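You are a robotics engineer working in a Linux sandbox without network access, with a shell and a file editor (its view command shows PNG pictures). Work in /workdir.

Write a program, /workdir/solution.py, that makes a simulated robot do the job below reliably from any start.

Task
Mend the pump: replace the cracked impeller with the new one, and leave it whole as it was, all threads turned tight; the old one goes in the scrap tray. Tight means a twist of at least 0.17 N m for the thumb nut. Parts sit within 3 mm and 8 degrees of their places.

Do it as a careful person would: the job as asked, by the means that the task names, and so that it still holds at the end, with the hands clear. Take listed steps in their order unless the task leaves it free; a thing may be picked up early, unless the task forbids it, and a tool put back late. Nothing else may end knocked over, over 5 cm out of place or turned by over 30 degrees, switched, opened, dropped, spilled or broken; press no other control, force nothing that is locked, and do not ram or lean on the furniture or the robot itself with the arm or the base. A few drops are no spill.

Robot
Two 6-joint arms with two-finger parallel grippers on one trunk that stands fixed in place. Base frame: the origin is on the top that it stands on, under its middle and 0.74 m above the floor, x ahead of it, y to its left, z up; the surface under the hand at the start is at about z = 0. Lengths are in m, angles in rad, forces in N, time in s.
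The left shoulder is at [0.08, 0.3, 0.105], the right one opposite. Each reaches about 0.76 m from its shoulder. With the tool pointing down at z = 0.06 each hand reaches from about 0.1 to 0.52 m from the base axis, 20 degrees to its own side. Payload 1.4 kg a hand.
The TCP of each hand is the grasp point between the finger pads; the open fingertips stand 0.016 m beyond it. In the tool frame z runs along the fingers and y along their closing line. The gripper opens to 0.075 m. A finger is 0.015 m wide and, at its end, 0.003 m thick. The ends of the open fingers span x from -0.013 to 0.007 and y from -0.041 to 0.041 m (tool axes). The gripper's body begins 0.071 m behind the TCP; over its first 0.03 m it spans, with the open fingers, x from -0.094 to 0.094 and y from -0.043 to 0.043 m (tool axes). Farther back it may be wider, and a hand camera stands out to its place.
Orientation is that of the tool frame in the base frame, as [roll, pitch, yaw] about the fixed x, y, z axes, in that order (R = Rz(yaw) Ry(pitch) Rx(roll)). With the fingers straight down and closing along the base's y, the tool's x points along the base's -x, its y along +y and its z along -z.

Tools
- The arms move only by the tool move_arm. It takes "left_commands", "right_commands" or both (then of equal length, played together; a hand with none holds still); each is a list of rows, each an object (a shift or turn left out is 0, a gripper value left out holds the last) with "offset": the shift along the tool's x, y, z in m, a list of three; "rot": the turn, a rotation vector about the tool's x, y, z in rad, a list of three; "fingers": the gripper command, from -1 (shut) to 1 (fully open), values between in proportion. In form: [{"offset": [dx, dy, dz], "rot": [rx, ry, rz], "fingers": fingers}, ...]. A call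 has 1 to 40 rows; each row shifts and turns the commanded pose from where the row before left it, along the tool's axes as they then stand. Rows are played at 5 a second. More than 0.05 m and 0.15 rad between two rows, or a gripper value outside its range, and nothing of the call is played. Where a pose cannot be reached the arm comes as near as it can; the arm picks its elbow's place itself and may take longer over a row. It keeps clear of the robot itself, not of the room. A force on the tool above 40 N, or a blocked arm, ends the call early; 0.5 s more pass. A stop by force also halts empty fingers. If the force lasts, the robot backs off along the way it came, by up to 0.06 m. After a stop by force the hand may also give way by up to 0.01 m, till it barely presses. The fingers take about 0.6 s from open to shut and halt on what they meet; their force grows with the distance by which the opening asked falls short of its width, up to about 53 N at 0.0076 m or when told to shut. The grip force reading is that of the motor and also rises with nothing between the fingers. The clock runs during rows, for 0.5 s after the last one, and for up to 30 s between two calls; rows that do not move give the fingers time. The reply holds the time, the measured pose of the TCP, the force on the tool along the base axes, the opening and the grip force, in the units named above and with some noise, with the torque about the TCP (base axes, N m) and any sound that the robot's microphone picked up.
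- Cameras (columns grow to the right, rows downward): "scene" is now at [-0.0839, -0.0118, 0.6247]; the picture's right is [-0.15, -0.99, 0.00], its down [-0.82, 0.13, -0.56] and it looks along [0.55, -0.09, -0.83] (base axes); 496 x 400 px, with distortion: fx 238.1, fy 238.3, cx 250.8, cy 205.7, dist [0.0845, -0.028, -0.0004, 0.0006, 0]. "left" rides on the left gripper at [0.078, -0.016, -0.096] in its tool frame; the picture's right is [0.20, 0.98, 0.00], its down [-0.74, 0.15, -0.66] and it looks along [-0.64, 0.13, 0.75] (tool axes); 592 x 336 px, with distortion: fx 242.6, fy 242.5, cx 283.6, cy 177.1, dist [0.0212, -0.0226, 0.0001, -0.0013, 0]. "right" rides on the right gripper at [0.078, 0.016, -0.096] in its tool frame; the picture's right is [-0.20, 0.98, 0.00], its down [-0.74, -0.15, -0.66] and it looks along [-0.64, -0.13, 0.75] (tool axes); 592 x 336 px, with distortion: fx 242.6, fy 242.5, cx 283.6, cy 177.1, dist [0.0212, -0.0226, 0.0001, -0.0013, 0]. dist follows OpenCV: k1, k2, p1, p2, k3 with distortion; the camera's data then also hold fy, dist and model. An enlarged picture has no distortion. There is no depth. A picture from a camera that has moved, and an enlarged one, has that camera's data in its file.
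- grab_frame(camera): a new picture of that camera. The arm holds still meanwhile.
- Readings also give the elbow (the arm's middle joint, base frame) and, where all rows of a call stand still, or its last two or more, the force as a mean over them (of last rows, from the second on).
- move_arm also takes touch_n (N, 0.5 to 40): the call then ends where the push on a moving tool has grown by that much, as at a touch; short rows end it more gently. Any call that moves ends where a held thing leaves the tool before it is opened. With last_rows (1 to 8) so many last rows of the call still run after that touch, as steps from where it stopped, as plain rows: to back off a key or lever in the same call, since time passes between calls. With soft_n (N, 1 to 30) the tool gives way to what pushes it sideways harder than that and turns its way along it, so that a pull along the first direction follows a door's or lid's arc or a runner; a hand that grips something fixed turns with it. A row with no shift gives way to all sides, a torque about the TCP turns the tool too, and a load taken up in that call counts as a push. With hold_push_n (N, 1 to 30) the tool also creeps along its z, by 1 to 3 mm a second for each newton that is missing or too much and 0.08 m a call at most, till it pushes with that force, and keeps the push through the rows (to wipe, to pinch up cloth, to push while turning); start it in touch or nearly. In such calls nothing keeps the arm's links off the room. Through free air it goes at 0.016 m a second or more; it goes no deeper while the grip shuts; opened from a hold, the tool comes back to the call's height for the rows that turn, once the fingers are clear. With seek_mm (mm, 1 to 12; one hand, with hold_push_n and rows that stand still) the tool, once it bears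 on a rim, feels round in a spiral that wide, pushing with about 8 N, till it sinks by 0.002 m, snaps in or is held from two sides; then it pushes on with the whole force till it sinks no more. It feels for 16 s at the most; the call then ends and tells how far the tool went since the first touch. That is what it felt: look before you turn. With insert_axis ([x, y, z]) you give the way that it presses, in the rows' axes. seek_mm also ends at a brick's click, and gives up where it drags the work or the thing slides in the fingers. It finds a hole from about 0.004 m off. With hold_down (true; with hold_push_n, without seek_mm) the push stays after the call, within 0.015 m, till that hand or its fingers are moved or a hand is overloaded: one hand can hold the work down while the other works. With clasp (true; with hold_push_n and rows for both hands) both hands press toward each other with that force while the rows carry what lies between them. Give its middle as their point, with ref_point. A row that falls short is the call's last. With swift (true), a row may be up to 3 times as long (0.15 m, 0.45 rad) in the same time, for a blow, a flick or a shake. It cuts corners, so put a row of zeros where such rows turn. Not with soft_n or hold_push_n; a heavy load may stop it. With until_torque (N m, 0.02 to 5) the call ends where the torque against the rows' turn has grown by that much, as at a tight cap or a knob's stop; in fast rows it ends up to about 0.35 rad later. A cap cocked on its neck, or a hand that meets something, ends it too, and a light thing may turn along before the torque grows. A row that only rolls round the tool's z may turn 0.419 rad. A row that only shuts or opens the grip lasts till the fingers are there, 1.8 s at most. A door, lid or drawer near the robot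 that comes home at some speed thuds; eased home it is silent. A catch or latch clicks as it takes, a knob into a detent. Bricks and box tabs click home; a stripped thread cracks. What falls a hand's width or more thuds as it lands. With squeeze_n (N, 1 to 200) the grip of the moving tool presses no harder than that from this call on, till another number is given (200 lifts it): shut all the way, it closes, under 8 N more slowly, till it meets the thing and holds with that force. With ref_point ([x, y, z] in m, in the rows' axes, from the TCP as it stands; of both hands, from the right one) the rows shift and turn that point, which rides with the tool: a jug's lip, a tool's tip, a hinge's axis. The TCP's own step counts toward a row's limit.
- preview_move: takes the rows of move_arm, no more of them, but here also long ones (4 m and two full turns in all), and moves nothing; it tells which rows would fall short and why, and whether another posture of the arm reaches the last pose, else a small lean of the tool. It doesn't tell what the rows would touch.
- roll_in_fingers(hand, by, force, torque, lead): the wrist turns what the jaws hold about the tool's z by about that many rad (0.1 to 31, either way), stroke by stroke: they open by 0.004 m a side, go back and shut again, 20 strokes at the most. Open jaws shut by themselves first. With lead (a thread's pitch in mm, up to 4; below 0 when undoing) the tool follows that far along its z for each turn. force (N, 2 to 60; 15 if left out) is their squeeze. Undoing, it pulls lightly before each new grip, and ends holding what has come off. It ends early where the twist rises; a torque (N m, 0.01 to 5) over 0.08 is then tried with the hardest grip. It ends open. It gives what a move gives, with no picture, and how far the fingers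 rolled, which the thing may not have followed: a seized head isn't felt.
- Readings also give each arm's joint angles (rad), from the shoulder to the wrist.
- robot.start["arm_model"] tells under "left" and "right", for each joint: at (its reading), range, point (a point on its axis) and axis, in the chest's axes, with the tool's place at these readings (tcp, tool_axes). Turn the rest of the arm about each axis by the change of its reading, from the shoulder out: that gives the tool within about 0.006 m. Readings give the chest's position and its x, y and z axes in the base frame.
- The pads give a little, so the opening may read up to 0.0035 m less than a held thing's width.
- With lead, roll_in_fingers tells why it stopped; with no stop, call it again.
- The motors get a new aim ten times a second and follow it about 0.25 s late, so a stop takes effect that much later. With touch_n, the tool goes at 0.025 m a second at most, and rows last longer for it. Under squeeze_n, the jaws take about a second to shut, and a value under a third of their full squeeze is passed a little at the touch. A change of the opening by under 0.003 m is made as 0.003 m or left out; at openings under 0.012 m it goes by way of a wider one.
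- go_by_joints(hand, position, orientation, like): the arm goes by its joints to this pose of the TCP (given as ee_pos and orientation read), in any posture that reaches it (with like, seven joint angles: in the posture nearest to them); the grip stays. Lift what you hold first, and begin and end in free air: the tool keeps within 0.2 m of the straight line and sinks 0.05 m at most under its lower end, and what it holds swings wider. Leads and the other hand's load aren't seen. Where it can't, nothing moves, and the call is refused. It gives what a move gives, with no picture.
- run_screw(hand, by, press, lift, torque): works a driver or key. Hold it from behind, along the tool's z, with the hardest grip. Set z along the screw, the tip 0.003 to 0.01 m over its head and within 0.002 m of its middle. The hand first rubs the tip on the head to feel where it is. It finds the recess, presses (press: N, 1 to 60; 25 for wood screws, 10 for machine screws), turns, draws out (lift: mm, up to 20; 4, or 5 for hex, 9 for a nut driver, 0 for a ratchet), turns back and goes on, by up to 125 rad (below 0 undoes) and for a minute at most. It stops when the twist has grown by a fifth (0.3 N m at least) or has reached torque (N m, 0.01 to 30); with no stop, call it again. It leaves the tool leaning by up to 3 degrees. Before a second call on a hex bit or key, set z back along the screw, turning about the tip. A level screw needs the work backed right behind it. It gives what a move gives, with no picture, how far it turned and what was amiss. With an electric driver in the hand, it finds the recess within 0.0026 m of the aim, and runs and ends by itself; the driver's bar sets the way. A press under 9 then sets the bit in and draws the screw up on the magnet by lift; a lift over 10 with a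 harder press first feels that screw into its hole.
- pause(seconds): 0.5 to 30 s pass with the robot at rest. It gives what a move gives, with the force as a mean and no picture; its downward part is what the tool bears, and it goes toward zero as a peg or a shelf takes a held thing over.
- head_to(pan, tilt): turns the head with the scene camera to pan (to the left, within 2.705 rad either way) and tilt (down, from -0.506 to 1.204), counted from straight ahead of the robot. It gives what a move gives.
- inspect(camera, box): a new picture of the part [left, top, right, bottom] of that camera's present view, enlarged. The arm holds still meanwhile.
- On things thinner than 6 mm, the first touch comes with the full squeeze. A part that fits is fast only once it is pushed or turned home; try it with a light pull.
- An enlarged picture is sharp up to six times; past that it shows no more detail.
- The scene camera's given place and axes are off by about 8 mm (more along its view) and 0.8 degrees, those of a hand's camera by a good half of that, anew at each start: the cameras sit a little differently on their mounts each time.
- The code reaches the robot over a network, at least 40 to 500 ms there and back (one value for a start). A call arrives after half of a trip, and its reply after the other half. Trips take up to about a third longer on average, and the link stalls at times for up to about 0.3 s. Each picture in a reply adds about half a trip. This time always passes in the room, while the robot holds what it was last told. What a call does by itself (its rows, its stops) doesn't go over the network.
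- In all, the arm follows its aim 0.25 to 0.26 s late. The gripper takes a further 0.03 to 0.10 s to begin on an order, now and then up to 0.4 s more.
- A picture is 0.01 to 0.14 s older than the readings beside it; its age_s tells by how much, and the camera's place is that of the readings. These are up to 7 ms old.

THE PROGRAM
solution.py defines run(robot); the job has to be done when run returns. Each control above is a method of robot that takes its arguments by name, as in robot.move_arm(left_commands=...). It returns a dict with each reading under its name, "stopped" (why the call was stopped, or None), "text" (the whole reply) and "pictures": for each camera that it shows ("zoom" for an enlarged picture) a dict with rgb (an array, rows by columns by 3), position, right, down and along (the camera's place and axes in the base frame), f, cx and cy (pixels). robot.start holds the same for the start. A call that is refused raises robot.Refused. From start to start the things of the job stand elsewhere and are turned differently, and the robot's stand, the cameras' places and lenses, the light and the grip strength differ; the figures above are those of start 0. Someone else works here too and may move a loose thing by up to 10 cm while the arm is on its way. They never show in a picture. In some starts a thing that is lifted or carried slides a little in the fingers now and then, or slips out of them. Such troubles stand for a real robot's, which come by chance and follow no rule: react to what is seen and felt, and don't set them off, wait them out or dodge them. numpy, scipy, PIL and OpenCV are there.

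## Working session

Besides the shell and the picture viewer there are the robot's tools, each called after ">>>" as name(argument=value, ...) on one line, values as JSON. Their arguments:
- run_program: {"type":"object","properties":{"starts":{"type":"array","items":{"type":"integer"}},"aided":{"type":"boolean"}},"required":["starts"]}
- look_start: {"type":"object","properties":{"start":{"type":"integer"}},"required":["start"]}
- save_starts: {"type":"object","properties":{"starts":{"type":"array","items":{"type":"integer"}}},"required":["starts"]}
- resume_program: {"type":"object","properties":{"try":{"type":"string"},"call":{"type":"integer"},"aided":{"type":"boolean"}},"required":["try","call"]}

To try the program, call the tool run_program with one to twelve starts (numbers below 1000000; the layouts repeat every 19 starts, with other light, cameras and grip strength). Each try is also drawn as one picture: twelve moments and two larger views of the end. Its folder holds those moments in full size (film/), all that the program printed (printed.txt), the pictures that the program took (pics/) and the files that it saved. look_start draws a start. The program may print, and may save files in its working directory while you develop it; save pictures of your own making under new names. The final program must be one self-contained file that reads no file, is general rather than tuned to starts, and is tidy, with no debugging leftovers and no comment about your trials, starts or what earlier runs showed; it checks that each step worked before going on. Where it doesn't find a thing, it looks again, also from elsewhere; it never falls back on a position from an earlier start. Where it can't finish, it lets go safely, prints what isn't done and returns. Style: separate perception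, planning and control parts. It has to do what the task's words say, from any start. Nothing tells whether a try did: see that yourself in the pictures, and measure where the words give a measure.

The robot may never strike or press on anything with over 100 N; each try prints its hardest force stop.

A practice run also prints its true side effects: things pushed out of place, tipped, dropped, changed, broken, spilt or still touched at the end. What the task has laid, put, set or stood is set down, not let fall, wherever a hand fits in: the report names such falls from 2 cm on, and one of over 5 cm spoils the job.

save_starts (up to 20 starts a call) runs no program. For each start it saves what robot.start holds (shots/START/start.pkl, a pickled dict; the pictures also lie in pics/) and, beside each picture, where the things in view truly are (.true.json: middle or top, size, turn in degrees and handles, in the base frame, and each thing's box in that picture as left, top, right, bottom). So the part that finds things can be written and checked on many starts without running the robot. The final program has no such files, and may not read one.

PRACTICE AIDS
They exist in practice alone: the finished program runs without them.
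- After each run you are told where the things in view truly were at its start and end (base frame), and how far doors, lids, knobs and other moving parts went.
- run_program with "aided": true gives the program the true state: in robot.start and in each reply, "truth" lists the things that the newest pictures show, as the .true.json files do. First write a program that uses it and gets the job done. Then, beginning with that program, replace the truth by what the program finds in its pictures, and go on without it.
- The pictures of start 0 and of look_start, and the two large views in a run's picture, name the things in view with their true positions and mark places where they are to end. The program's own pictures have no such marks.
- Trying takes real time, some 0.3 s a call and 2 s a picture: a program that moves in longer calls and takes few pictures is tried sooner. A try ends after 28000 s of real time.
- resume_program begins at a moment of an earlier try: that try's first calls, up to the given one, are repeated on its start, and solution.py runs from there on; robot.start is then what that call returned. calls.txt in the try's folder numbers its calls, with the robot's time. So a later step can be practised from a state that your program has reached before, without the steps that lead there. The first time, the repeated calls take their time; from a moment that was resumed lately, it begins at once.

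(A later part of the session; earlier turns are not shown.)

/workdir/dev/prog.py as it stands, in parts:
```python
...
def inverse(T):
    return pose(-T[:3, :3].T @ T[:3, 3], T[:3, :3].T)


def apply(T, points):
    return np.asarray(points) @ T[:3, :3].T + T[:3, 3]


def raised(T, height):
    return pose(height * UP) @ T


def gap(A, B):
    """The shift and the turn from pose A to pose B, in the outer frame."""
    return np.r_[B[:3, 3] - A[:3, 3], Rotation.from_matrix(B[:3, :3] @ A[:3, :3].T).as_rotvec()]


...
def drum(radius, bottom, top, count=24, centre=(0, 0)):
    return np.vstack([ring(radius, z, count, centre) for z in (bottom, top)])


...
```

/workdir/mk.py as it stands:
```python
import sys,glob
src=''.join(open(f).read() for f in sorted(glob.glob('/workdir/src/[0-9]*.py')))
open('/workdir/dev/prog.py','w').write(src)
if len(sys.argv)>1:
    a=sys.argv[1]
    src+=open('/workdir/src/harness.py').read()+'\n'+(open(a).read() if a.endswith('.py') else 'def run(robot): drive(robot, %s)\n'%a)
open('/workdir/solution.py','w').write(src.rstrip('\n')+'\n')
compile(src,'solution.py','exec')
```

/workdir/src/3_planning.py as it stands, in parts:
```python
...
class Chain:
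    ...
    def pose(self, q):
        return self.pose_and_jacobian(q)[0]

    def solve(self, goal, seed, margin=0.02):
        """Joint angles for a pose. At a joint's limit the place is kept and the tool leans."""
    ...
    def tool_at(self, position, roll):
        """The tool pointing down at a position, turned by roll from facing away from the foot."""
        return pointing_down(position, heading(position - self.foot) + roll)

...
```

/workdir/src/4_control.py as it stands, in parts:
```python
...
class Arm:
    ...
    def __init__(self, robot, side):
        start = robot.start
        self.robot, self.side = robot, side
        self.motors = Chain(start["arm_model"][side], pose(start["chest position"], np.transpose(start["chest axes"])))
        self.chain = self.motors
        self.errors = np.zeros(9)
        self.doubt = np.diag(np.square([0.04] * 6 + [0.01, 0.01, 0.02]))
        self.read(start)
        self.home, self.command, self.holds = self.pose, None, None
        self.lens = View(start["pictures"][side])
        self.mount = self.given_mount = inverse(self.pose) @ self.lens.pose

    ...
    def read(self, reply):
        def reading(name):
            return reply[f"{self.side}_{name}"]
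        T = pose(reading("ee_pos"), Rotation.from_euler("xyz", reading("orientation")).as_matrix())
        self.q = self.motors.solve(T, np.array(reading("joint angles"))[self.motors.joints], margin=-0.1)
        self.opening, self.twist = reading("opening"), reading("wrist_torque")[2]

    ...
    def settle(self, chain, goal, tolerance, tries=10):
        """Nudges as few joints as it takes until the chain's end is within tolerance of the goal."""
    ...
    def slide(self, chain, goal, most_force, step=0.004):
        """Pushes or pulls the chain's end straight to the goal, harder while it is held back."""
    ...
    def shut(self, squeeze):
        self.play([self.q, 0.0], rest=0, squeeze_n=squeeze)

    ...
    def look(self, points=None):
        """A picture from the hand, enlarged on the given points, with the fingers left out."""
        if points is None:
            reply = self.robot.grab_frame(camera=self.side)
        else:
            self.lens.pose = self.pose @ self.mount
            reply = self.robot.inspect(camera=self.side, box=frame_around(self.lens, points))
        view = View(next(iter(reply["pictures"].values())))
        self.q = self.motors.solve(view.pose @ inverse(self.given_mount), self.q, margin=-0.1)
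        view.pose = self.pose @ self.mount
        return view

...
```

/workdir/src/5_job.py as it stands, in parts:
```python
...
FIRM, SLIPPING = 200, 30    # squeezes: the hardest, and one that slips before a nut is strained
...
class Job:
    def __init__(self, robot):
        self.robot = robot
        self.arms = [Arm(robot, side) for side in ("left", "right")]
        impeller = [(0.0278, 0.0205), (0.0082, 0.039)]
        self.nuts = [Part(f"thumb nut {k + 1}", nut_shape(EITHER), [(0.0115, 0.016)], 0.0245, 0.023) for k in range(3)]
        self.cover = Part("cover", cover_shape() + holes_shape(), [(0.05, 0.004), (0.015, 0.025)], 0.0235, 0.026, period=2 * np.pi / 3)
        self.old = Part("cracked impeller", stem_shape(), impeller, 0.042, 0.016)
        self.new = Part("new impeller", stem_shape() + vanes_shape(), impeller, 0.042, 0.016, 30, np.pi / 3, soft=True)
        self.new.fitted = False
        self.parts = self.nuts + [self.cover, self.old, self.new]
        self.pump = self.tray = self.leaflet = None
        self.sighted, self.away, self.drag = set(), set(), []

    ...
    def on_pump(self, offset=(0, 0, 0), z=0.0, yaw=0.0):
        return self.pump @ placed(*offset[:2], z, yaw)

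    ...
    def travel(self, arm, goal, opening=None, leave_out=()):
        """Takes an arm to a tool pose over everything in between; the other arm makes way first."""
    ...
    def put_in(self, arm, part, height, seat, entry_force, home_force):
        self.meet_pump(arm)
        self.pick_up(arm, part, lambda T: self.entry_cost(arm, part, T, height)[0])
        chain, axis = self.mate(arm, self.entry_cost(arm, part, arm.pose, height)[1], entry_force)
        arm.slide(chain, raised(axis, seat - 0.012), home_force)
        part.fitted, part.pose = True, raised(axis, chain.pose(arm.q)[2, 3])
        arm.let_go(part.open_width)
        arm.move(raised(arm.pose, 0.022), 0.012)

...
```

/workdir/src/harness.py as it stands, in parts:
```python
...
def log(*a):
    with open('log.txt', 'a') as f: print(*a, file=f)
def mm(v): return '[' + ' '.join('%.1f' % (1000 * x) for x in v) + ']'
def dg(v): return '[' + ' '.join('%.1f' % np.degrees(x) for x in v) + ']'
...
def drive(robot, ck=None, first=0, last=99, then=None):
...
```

```bash
cd /workdir && cat > lg.sh <<'EOF'
#!/bin/bash
# lg.sh run from to : compact log
sed -n "${2:-1},${3:-99999}p" runs/$1/log.txt | sed -E 's/<<module>//; s/<_run_code//; s/ bias .*//; s/  +/ /g; s/\[ /[/g' | cut -c1-${W:-190}
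EOF
chmod +x lg.sh; ./lg.sh 020_start0 1 110
```

```text
=== STEP 6 fit the new impeller
 T new impeller (0.19, 0.096, 0.019) 63.0 0
 T pump cover (0.405, -0.207, 0.013) -62.0 0
 T thumb nut (0.207, -0.049, 0.008) 158.0 0
 T thumb nut (0.209, -0.121, 0.008) 19.0 0
 T thumb nut (0.206, 0.014, 0.008) 9.0 0
 T scrap tray (0.282, -0.261, 0.014) -67.0 0
275 459 r travel<pick_up<put_in [189.5 97.2 85.7] [-0.5 0.1] roll -0.01 lag [7 -1 27 -19 7 -8] f [-1.3, -5.3, -2.5] mz 0.03 w 0.0366
 fit 0 pick_up<put_in<fit_new 0.86 184 at [192.7 97.6 -0.9] by [2.7 1.6 -0.9] [-0.1 0.5 -0.0] 0.8s
277 462 r travel<pick_up<put_in [192.0 96.9 58.8] [-0.3 -0.7] roll -0.39 lag [-6 -19 8 -9 7 -1] f [2.4, 4.6, 1.0] mz -0.01 w 0.0366
 fit 1 pick_up<put_in<fit_new 0.91 164 at [195.0 97.0 0.5] by [2.3 -0.6 1.4] [0.3 0.2 -0.2] 0.1s
279 464 r settle<come_down_on<pick_up [195.7 96.9 59.5] [-0.2 -0.3] roll -0.37 lag [-4 -19 15 -17 2 -6] f [0.1, 1.5, -0.8] mz -0.05 w 0.0366
280 465 r move<come_down_on<pick_up [194.4 96.6 42.2] [-0.2 -0.3] roll -0.38 lag [-1 -15 13 -13 3 0] f [2.0, 3.1, 1.3] mz -0.01 w 0.0366
 T new impeller (0.192, 0.097, 0.021) 63.0 0
281 467 r shut<close_on<pick_up [194.1 97.6 45.0] [-0.1 -0.2] roll -0.38 lag [-1 0 11 -8 0 -3] f [1.3, 4.7, 2.1] mz -0.03 w 0.0114
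 T new impeller (0.192, 0.097, 0.037) 64.0 0
282 468 r move<pick_up<put_in [193.7 97.8 61.5] [-0.2 -0.2] roll -0.38 lag [-1 3 3 -3 0 2] f [-1.4, -3.5, -1.7] mz 0.02 w 0.0099 part [193.7 97.9 17.0]
 T new impeller (0.323, -0.046, 0.105) 151.0 1
 T pump leaflet (0.601, -0.173, 0.133) -90.0 0
283 472 r travel<mate<put_in [327.3 -48.3 126.3] [-0.0 0.2] roll 1.63 lag [-10 -14 4 -9 -5 -12] f [1.0, 3.0, 0.5] mz 0.01 w 0.0099 part [327.1 -48.0 81.9]
 T new impeller (0.323, -0.047, 0.104) 151.0 1
 fit 2 sight_pump<hover<mate 0.89 221 at [334.8 -50.7 0.3] by [4.8 -2.7 0.3] [0.3 -0.1 -0.4] 0.0s
 corrected [-4.5 3.3 -0.3] [-0.3 0.1 0.4]
 fit 3 regard_grip<hover<mate 0.88 113 at [322.6 -45.0 81.6] by [-0.8 1.5 0.7] [-0.8 -0.5 0.2] 0.0s
 T new impeller (0.331, -0.05, 0.098) 151.0 2
285 474 r move<hover<mate [330.0 -49.0 119.0] [-0.2 1.4] roll 1.64 lag [-10 -28 27 -22 -5 -12] f [2.1, 2.0, 0.5] mz -0.01 w 0.0099 part [328.8 -46.2 75.4]
 T new impeller (0.331, -0.052, 0.099) 150.0 1
286 475 r settle<hover<mate [329.1 -50.3 120.5] [-0.0 0.9] roll 1.64 lag [-3 -11 1 -7 9 6] f [-0.2, -0.9, -1.1] mz 0.02 w 0.0099 part [328.1 -47.8 76.9]
 T new impeller (0.332, -0.052, 0.1) 152.0 1
287 476 r settle<hover<mate [330.0 -49.7 121.8] [0.1 0.7] roll 1.66 lag [-1 -1 6 -7 10 -12] f [-0.9, -1.3, -1.1] mz 0.0 w 0.0099 part [328.9 -47.5 78.1]
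 T new impeller (0.331, -0.053, 0.098) 150.0 1
288 477 r settle<hover<mate [329.4 -50.6 119.3] [-0.1 0.5] roll 1.63 lag [0 8 -1 -9 12 4] f [-0.9, -1.5, 0.0] mz 0.04 w 0.0099 part [328.3 -48.4 75.6]
 T new impeller (0.332, -0.052, 0.098) 152.0 1
289 478 r settle<hover<mate [330.9 -50.0 119.8] [0.0 0.5] roll 1.67 lag [1 -12 -1 0 9 -3] f [-0.7, 0.6, -1.1] mz -0.02 w 0.0099 part [329.8 -47.9 76.2]
 T new impeller (0.332, -0.052, 0.098) 150.0 1
290 480 r settle<hover<mate [330.5 -49.8 119.5] [0.1 0.8] roll 1.63 lag [0 -1 1 -6 2 7] f [0.0, -0.3, -0.3] mz 0.04 w 0.0099 part [329.6 -47.4 75.8]
 T new impeller (0.333, -0.052, 0.098) 150.0 1
291 481 r settle<hover<mate [330.7 -49.5 119.7] [0.3 0.5] roll 1.64 lag [-2 -2 2 -2 5 -9] f [-0.8, -1.0, -0.8] mz 0.03 w 0.0099 part [329.9 -47.4 76.0]
 fit 4 sight_pump<hover<mate 0.88 210 at [329.3 -47.1 -0.1] by [-0.7 0.9 -0.1] [-0.0 0.1 0.3] 0.0s
 corrected [0.5 -0.9 0.1] [0.0 -0.1 -0.3]
 fit 5 regard_grip<hover<mate 0.88 114 at [331.9 -50.1 76.4] by [0.0 -0.2 0.7] [0.8 0.4 0.6] 0.0s
293 482 r settle<hover<mate [329.9 -49.2 119.5] [-0.3 1.0] roll 1.64 lag [-4 -14 5 -5 -5 -12] f [0.2, -0.3, -0.1] mz -0.03 w 0.0099 part [328.7 -46.8 76.6]
 T new impeller (0.331, -0.051, 0.098) 151.0 1
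294 484 r settle<hover<mate [330.1 -49.9 119.6] [-0.1 0.7] roll 1.64 lag [-1 1 -2 -1 10 -12] f [-0.6, -2.1, -1.1] mz -0.02 w 0.0099 part [329.0 -47.8 76.7]
 T new impeller (0.332, -0.052, 0.098) 151.0 1
295 485 r settle<hover<mate [330.1 -49.9 119.9] [0.0 0.6] roll 1.65 lag [-1 1 -1 0 8 -18] f [-1.0, -1.1, -1.7] mz 0.01 w 0.0099 part [329.1 -47.9 76.9]
 T new impeller (0.331, -0.052, 0.098) 150.0 1
296 486 r settle<hover<mate [330.0 -50.9 119.8] [0.0 0.7] roll 1.63 lag [2 -1 1 -12 11 9] f [-1.0, -2.2, -2.6] mz 0.02 w 0.0099 part [329.1 -48.8 76.9]
 T new impeller (0.332, -0.052, 0.099) 151.0 1
297 487 r settle<hover<mate [330.0 -49.9 120.0] [-0.1 0.5] roll 1.65 lag [-2 -1 2 -4 0 -14] f [-0.1, -0.6, -0.4] mz -0.03 w 0.0099 part [328.9 -48.0 77.1]
 T new impeller (0.332, -0.053, 0.099) 149.0 1
298 488 r settle<hover<mate [330.0 -51.0 120.0] [0.2 0.5] roll 1.62 lag [0 0 0 -10 6 1] f [-1.2, -1.5, -1.6] mz 0.05 w 0.0099 part [329.2 -49.1 77.1]
 fit 6 sight_pump<hover<mate 0.86 204 at [329.8 -47.6 0.1] by [-0.2 0.4 0.1] [0.0 -0.0 -0.0] 0.0s
 corrected [0.2 -0.4 -0.1] [-0.0 0.0 0.0]
 fit 7 regard_grip<hover<mate 0.91 112 at [331.1 -51.5 77.7] by [0.2 -0.3 0.7] [0.1 -0.1 0.0] 0.0s
 T new impeller (0.331, -0.05, 0.098) 152.0 2
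300 490 r settle<hover<mate [330.1 -49.2 119.7] [-0.6 0.9] roll 1.66 lag [-2 -2 5 -6 -4 -9] f [-2.5, -3.1, -1.3] mz 0.0 w 0.0099 part [328.8 -47.3 77.5]
 T new impeller (0.331, -0.051, 0.096) 150.0 1
301 491 r settle<hover<mate [329.8 -49.7 117.6] [-0.3 0.7] roll 1.62 lag [-2 8 -3 -5 8 1] f [-0.7, -1.2, -0.9] mz 0.03 w 0.0099 part [328.8 -47.9 75.4]
 T new impeller (0.331, -0.05, 0.097) 151.0 1
302 492 r settle<hover<mate [331.0 -49.6 118.2] [-0.3 0.7] roll 1.64 lag [2 -14 3 -2 11 -9] f [-0.1, 0.9, -1.4] mz -0.01 w 0.0099 part [330.0 -47.8 76.0]
 fit 8 sight_pump<hover<mate 0.88 219 at [330.4 -48.8 -0.0] by [0.4 -0.8 -0.0] [-0.0 0.0 -0.1] 0.0s
 corrected [-0.4 0.8 0.0] [0.0 -0.0 0.1]
 fit 9 regard_grip<hover<mate 0.89 113 at [330.7 -48.9 75.3] by [-0.1 0.0 -0.2] [-0.1 -0.0 0.0] 0.0s
 T new impeller (0.331, -0.05, 0.097) 151.0 2
304 494 r settle<hover<mate [329.4 -48.1 117.9] [-0.6 0.9] roll 1.64 lag [-5 -15 2 -2 -3 -11] f [0.3, 0.6, -1.6] mz -0.03 w 0.0099 part [328.1 -46.2 75.5]
 T new impeller (0.331, -0.051, 0.097) 151.0 1
305 495 r settle<hover<mate [330.3 -50.2 118.6] [-0.4 0.5] roll 1.65 lag [2 -13 2 -5 12 0] f [-0.1, -1.0, -0.1] mz -0.01 w 0.0099 part [329.2 -48.5 76.2]
 T new impeller (0.331, -0.051, 0.097) 150.0 1
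306 496 r settle<hover<mate [329.8 -49.5 118.4] [-0.3 0.7] roll 1.62 lag [-2 -1 0 -9 1 7] f [-0.4, -0.5, -1.2] mz 0.0 w 0.0099 part [328.8 -47.7 76.0]
 T new impeller (0.331, -0.052, 0.098) 151.0 1
307 497 r settle<hover<mate [329.9 -49.7 119.3] [-0.2 0.3] roll 1.64 lag [-2 0 3 -7 7 -9] f [-2.2, -1.9, -2.6] mz -0.03 w 0.0099 part [328.9 -48.2 76.9]
308 499 r settle<hover<mate [330.0 -50.0 119.6] [0.0 0.4] roll 1.62 lag [0 -1 1 -11 8 3] f [0.0, -0.8, -0.6] mz 0.01 w 0.0099 part [329.2 -48.5 77.2]
309 500 r settle<hover<mate [330.3 -49.2 119.6] [0.1 0.4] roll 1.64 lag [-1 1 -1 1 0 -14] f [0.3, -0.6, -0.7] mz -0.03 w 0.0099 part [329.5 -47.7 77.2]
 fit 10 sight_pump<hover<mate 0.88 216 at [328.9 -47.5 -0.2] by [-1.1 0.5 -0.2] [0.0 0.1 0.1] 0.0s
 corrected [1.0 -0.4 0.2] [-0.0 -0.1 -0.1]
 fit 11 regard_grip<hover<mate 0.88 114 at [331.6 -50.1 76.7] by [-0.1 0.1 -0.1] [0.2 0.2 0.0] 0.0s
 T new impeller (0.332, -0.052, 0.093) 151.0 1
311 502 r dip<mate<put_in [331.7 -50.8 114.5] [-0.8 -0.7] roll 1.64 lag [-2 18 15 -14 2 -5] f [-1.8, -1.4, 1.4] mz 0.0 w 0.0099 part [330.1 -49.9 72.0]
 T new impeller (0.331, -0.052, 0.093) 151.0 1
312 503 r slide<mate<put_in [330.4 -50.0 115.0] [0.2 -0.1] roll 1.64 lag [4 -14 31 -30 3 8] f [1.5, 1.4, 2.4] mz 0.01 w 0.0099 part [329.7 -48.6 72.5]
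313 504 r slide<mate<put_in [330.4 -50.8 114.7] [0.1 0.2] roll 1.64 lag [1 3 31 -24 -15 0] f [1.2, 0.9, 6.3] mz -0.04 w 0.0099 part [329.6 -49.2 72.2]
314 506 r slide<mate<put_in [329.4 -49.7 114.2] [0.2 0.1] roll 1.63 lag [0 26 40 -23 -23 -7] f [1.2, 1.2, 9.1] mz -0.01 w 0.0099 part [328.6 -48.2 71.7]
315 507 r slide<mate<put_in [330.4 -50.5 113.9] [0.1 0.2] roll 1.64 lag [-2 38 51 -25 -37 -8] f [-0.7, 1.3, 12.0] mz -0.01 w 0.0099 part [329.6 -48.9 71.4]
316 508 r slide<mate<put_in [329.3 -49.9 113.4] [0.3 0.4] roll 1.64 lag [0 57 50 -16 -47 -2] f [0.2, -0.4, 14.0] mz 0.0 w 0.0099 part [328.6 -48.2 70.9]
317 509 r relax<slide<mate [330.7 -51.4 115.0] [0.5 0.4] roll 1.64 lag [4 2 2 -2 -2 0] f [-0.5, 0.3, 1.4] mz -0.03 w 0.0099 part [330.2 -49.6 72.5]
 T new impeller (0.332, -0.052, 0.097) 150.0 1
318 510 r slide<mate<put_in [330.1 -50.1 118.8] [0.3 0.1] roll 1.63 lag [3 9 -7 2 -3 6] f [-2.0, -2.7, -0.6] mz 0.02 w 0.0099 part [329.4 -48.6 76.3]
319 511 r relax<slide<mate [329.9 -50.4 120.0] [0.3 0.0] roll 1.63 lag [-1 1 2 -4 -2 -1] f [-1.8, -2.2, -0.9] mz 0.04 w 0.0099 part [329.3 -49.0 77.5]
 fit 12 sight_pump<hover<mate 0.87 209 at [329.9 -47.9 0.1] by [-0.1 0.1 0.1] [-0.0 0.0 -0.0] 0.0s
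 corrected [0.0 -0.1 -0.1] [0.0 -0.0 0.0]
 fit 13 regard_grip<hover<mate 0.86 114 at [330.9 -51.3 77.6] by [0.2 -0.3 0.6] [0.1 -0.1 0.1] 0.0s
 T new impeller (0.33, -0.05, 0.098) 150.0 1
321 512 r settle<hover<mate [329.6 -49.2 119.2] [-0.1 0.7] roll 1.63 lag [-2 0 2 -10 -5 -4] f [0.0, -0.9, -1.8] mz -0.02 w 0.0099 part [328.8 -47.5 77.4]
 T new impeller (0.33, -0.05, 0.098) 151.0 1
322 514 r settle<hover<mate [329.9 -49.0 119.5] [-0.1 0.5] roll 1.64 lag [-1 -1 2 -3 11 -13] f [-1.4, -0.7, 0.2] mz 0.01 w 0.0099 part [329.2 -47.4 77.7]
 T new impeller (0.331, -0.051, 0.098) 152.0 1
323 515 r settle<hover<mate [330.1 -49.4 119.7] [-0.1 0.3] roll 1.65 lag [0 -1 2 -4 9 -7] f [-1.3, -2.1, -1.2] mz -0.03 w 0.0099 part [329.4 -48.0 77.8]
 T new impeller (0.33, -0.051, 0.094) 150.0 1
324 516 r settle<hover<mate [329.8 -49.7 115.5] [-0.5 -0.3] roll 1.62 lag [0 -2 5 -14 9 2] f [-1.9, -2.3, -1.6] mz -0.01 w 0.0099 part [328.7 -48.7 73.7]
 T new impeller (0.33, -0.052, 0.095) 151.0 1
325 517 r settle<hover<mate [330.1 -50.3 116.3] [-0.6 -0.5] roll 1.65 lag [0 -17 0 -6 6 -8] f [0.0, -1.3, -1.4] mz -0.04 w 0.0099 part [329.0 -49.5 74.5]
 T new impeller (0.331, -0.05, 0.095) 150.0 1
326 518 r settle<hover<mate [330.6 -49.0 116.8] [-0.2 0.1] roll 1.62 lag [0 -14 -1 -5 2 6] f [1.8, 1.9, 0.3] mz 0.02 w 0.0099 part [329.8 -47.8 75.0]
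 fit 14 sight_pump<hover<mate 0.88 223 at [330.5 -47.8 0.2] by [0.5 0.2 0.2] [0.1 -0.1 -0.1] 0.0s
 corrected [-0.4 -0.0 -0.2] [-0.1 0.1 0.1]
 fit 15 regard_grip<hover<mate 0.89 114 at [330.4 -49.1 74.0] by [-0.2 0.3 -0.6] [0.2 0.1 0.0] 0.0s
328 520 r settle<hover<mate [330.1 -48.5 116.5] [-0.4 0.2] roll 1.63 lag [-3 -19 2 -1 -5 -14] f [1.0, 1.5, -1.5] mz -0.03 w 0.0099 part [328.9 -46.9 74.1]
 T new impeller (0.331, -0.05, 0.096) 151.0 1
329 521 r settle<hover<mate [330.7 -49.1 117.5] [-0.2 0.1] roll 1.63 lag [1 -15 1 -1 11 3] f [1.5, 0.9, -0.6] mz -0.02 w 0.0099 part [329.7 -47.6 75.1]
```

```bash
cd /workdir && cat > /tmp/e3.py <<'EOF'
def run(robot):
    def then(job):
        arm = job.worker
        def cmp(tag):
            r = job.robot.last; q = arm.q.copy(); T = arm.motors.pose(q)
            R = pose(r['right_ee_pos'], Rotation.from_euler('xyz', r['right_orientation']).as_matrix())
            log(tag, 'reading-FK', mm(gap(T, R)[:3]), dg(gap(T, R)[3:]), 'q-joints', (1000 * (q - np.array(r['right_joint angles'])[arm.motors.joints])).round(1))
            for kind in (None, apply(arm.pose, drum(.05, 0, .05)), apply(arm.pose, drum(.02, 0, .02))):
                v = arm.look(kind); d = gap(T, arm.motors.pose(arm.q)); log('    look', mm(d[:3]), dg(d[3:]), (1000 * (arm.q - q)).round(1), v.f, v.centre)
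            r = job.robot.pause(seconds=.5); arm.read(r); d = gap(T, arm.motors.pose(arm.q)); log('    pause', mm(d[:3]), dg(d[3:]))
        for roll in (-1.5, 0, 1.6):
            job.travel(arm, arm.chain.tool_at(job.on_pump(z=.12)[:3, 3], roll)); cmp('travel')
            arm.settle(arm.chain, pose((.002, -.002, 0)) @ arm.pose, (.0007, .0007, .002, .02, .02, .04), tries=1); cmp('settle')
    drive(robot, ck='016_start0/ck_5.pkl', first=99, then=then)
EOF
python mk.py /tmp/e3.py
```

```text
(no output)
```

>>> resume_program(try="016_start0", call=274, aided=true)

```text
start 0: the program ran to its end; ended at 475 s after 30 calls; force stops 0; side effects: none; picture: runs/021_start0/film.png
truly, at the start (base frame, m): new impeller middle [0.19, 0.096, 0.019], turned 63.0 degrees; pump cover middle [0.33, -0.048, 0.085], turned -90.0 degrees; thumb nut middle [0.371, -0.048, 0.084], turned -90.0 degrees; thumb nut middle [0.309, -0.012, 0.084], turned -90.0 degrees; thumb nut middle [0.31, -0.084, 0.084], turned -90.0 degrees; scrap top [0.282, -0.261, 0.004], turned -67.0 degrees; scrap tray middle [0.282, -0.261, 0.014], turned -67.0 degrees; pump leaflet middle [0.601, -0.173, 0.133], turned -90.0 degrees
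truly, at the end (base frame, m): new impeller middle [0.19, 0.096, 0.019], turned 63.0 degrees; pump cover middle [0.405, -0.207, 0.013], turned -62.0 degrees; thumb nut middle [0.207, -0.049, 0.008], turned 158.0 degrees; thumb nut middle [0.209, -0.121, 0.008], turned 19.0 degrees; thumb nut middle [0.206, 0.014, 0.008], turned 9.0 degrees; cracked impeller middle [0.284, -0.258, 0.023], turned -46.0 degrees; scrap top [0.282, -0.261, 0.004], turned -67.0 degrees; scrap tray middle [0.282, -0.261, 0.014], turned -67.0 degrees; pump leaflet middle [0.601, -0.173, 0.133], turned -90.0 degrees
```

```bash
cd /workdir && ./lg.sh 021_start0 | grep -v "^ T"
```

```text
275 458 r travel<then [328.5 -46.7 118.9] [-0.4 0.1] roll -1.51 lag [2 7 -8 3 4 3] f [-1.8, -2.2, -1.8] mz 0.07 w 0.0366
travel reading-FK [0.0 0.0 0.0] [-0.0 0.0 0.0] q-joints [1. 2.3 -3.5 1.2 1.1 0.6]
 look [0.7 0.5 -0.0] [0.1 -0.2 -0.0] [0.1 0.3 -0.5 -3.1 0.2 0.6] 242.6 [283.6 177.1]
 look [0.7 0.5 -0.0] [0.1 -0.2 -0.0] [0.1 0.3 -0.5 -3.1 0.2 0.5] 464.8 [299.6 233.2]
 look [0.7 0.5 -0.0] [0.1 -0.2 -0.0] [0.1 0.3 -0.5 -3.1 0.2 0.5] 1098.1 [305.4 226.5]
 pause [0.0 0.1 0.0] [-0.0 0.0 0.0]
280 461 r settle<then [330.2 -48.4 118.8] [-0.1 -0.5] roll -1.51 lag [2 1 0 -1 12 5] f [-1.5, 0.1, -0.3] mz -0.01 w 0.0366
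settle reading-FK [0.0 0.0 -0.0] [0.0 -0.0 0.0] q-joints [-0.3 -0.2 -0.2 2.5 -0. -0.4]
 look [0.8 1.0 -0.1] [0.1 -0.2 -0.0] [1.2 1.1 -1.6 -3.3 0.7 1.6] 242.6 [283.6 177.1]
 look [0.8 1.0 -0.1] [0.1 -0.2 -0.0] [1.2 1.1 -1.6 -3.3 0.7 1.6] 467.4 [300.6 232.6]
 look [0.8 1.0 -0.1] [0.1 -0.2 -0.0] [1.2 1.1 -1.6 -3.3 0.7 1.6] 1098.1 [307.6 226.5]
 pause [0.1 0.1 -0.0] [0.0 -0.0 -0.0]
285 464 r travel<then [328.6 -47.3 120.2] [-0.4 -0.0] roll -0.00 lag [3 7 -2 -2 -3 -9] f [-0.1, 1.0, 1.3] mz -0.05 w 0.0366
travel reading-FK [0.0 0.0 0.0] [-0.0 0.0 -0.0] q-joints [-1.2 0.1 -0.7 0.2 -0.9 0.2]
 look [-0.3 -0.4 -0.2] [0.0 -0.0 0.1] [-0.1 -3.4 6.1 -3.3 0.1 -1.2] 242.6 [283.6 177.1]
 look [-0.3 -0.5 -0.3] [0.0 -0.0 0.1] [-0.1 -3.3 6.4 -3.5 0.3 -1.1] 464.8 [295.8 231.2]
 look [-0.3 -0.5 -0.3] [-0.0 -0.0 0.1] [-0.1 -3.3 6.4 -3.4 0.4 -1.1] 1113.0 [296.5 225. ]
 pause [-0.1 0.1 -0.1] [-0.0 0.0 0.0]
290 467 r settle<then [329.5 -49.3 120.7] [-0.2 -0.5] roll 0.01 lag [1 -1 4 -6 11 -9] f [-1.5, -1.2, -1.0] mz -0.07 w 0.0366
settle reading-FK [0.0 0.0 0.0] [-0.0 0.0 0.0] q-joints [0.3 1.2 -2. 0.9 -1.6 -1.3]
 look [-0.2 -0.6 -0.3] [0.0 -0.0 -0.0] [-0.9 -3.7 6.9 -3.9 0.1 -0.2] 242.6 [283.6 177.1]
 look [-0.2 -0.6 -0.3] [0.0 -0.0 -0.0] [-0.9 -3.7 7. -4. 0.1 -0.2] 464.8 [294.9 231.2]
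 look [-0.2 -0.6 -0.3] [0.0 -0.0 -0.0] [-0.9 -3.7 7. -4. 0.1 -0.2] 1113.0 [293.9 225. ]
 pause [0.1 0.1 0.1] [0.0 -0.0 -0.0]
295 471 r travel<then [329.6 -47.1 119.0] [-0.5 -0.1] roll 1.60 lag [5 -19 16 -13 -2 -5] f [0.8, 1.7, 0.6] mz -0.03 w 0.0366
travel reading-FK [0.0 0.0 0.0] [-0.0 0.0 -0.0] q-joints [-0.7 -0.5 -1.2 1.4 -0.4 0.7]
 look [1.1 -1.6 -0.4] [-0.1 -0.0 -0.0] [-4.6 -1.9 4.6 -2.4 1.5 -4.5] 242.6 [283.6 177.1]
 look [1.1 -1.6 -0.4] [-0.1 -0.1 -0.0] [-4.6 -1.9 4.6 -2.5 1.4 -4.4] 470.1 [295.8 228.2]
 look [1.1 -1.6 -0.4] [-0.1 -0.1 -0.0] [-4.6 -1.9 4.6 -2.5 1.4 -4.5] 1111.1 [296.5 215.6]
 pause [-0.1 0.0 0.0] [-0.0 0.0 0.0]
300 474 r settle<then [331.5 -49.4 119.8] [0.2 -0.8] roll 1.60 lag [1 1 0 0 6 3] f [-0.2, 0.0, 0.9] mz 0.01 w 0.0366
settle reading-FK [-0.0 0.0 -0.0] [0.0 -0.0 -0.0] q-joints [-1.2 -1.3 -0.5 -0.6 -1.5 0.8]
 look [1.3 -1.8 -0.5] [-0.2 -0.1 0.1] [-4.4 -0.6 3.3 -0.9 3.1 -5.3] 242.6 [283.6 177.1]
 look [1.3 -1.8 -0.5] [-0.2 -0.1 0.1] [-4.4 -0.6 3.3 -0.9 3.1 -5.3] 470.1 [295.8 226.2]
 look [1.3 -1.8 -0.5] [-0.2 -0.1 0.1] [-4.4 -0.6 3.3 -0.9 3.1 -5.3] 1111.1 [296.5 211.1]
 pause [-0.0 -0.0 0.1] [0.0 -0.0 0.0]
```

```bash
cd /workdir
python - <<'EOF'
def sub(path, old, new, count=1):
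    s=open(path).read(); assert old in s, (path, old); open(path,'w').write(s.replace(old,new,count))
P='/workdir/src/4_control.py'
sub(P,"""        self.q = self.motors.solve(view.pose @ inverse(self.given_mount), self.q, margin=-0.1)
""","")
sub(P,"self.mount = self.given_mount = ","self.mount = ")
P='/workdir/src/5_job.py'
sub(P,"0.042, 0.016, 30, np.pi / 3","0.042, 0.016, 12, np.pi / 3")
sub(P,"""        arm.slide(chain, raised(axis, seat - 0.012), home_force)
""","""        arm.shut(FIRM)
        arm.slide(chain, raised(axis, seat - 0.012), home_force)
""")
EOF
python mk.py "ck='016_start0/ck_5.pkl', first=6"
```

```text
(no output)
```

>>> resume_program(try="016_start0", call=274, aided=true)

```text
start 0: the program ran to its end; ended at 967 s after 321 calls; force stops 0; side effects: none; picture: runs/022_start0/film.png
truly, at the start (base frame, m): new impeller middle [0.19, 0.096, 0.019], turned 63.0 degrees; pump cover middle [0.33, -0.048, 0.085], turned -90.0 degrees; thumb nut middle [0.371, -0.048, 0.084], turned -90.0 degrees; thumb nut middle [0.309, -0.012, 0.084], turned -90.0 degrees; thumb nut middle [0.31, -0.084, 0.084], turned -90.0 degrees; scrap top [0.282, -0.261, 0.004], turned -67.0 degrees; scrap tray middle [0.282, -0.261, 0.014], turned -67.0 degrees; pump leaflet middle [0.601, -0.173, 0.133], turned -90.0 degrees
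truly, at the end (base frame, m): pump cover middle [0.33, -0.048, 0.085], turned -90.0 degrees; thumb nut middle [0.371, -0.048, 0.084], turned -141.0 degrees; thumb nut middle [0.309, -0.012, 0.084], turned 73.0 degrees; thumb nut middle [0.309, -0.084, 0.084], turned 85.0 degrees; cracked impeller middle [0.284, -0.258, 0.023], turned -46.0 degrees; scrap top [0.282, -0.261, 0.004], turned -67.0 degrees; scrap tray middle [0.282, -0.261, 0.014], turned -67.0 degrees; pump leaflet middle [0.601, -0.173, 0.133], turned -90.0 degrees
```

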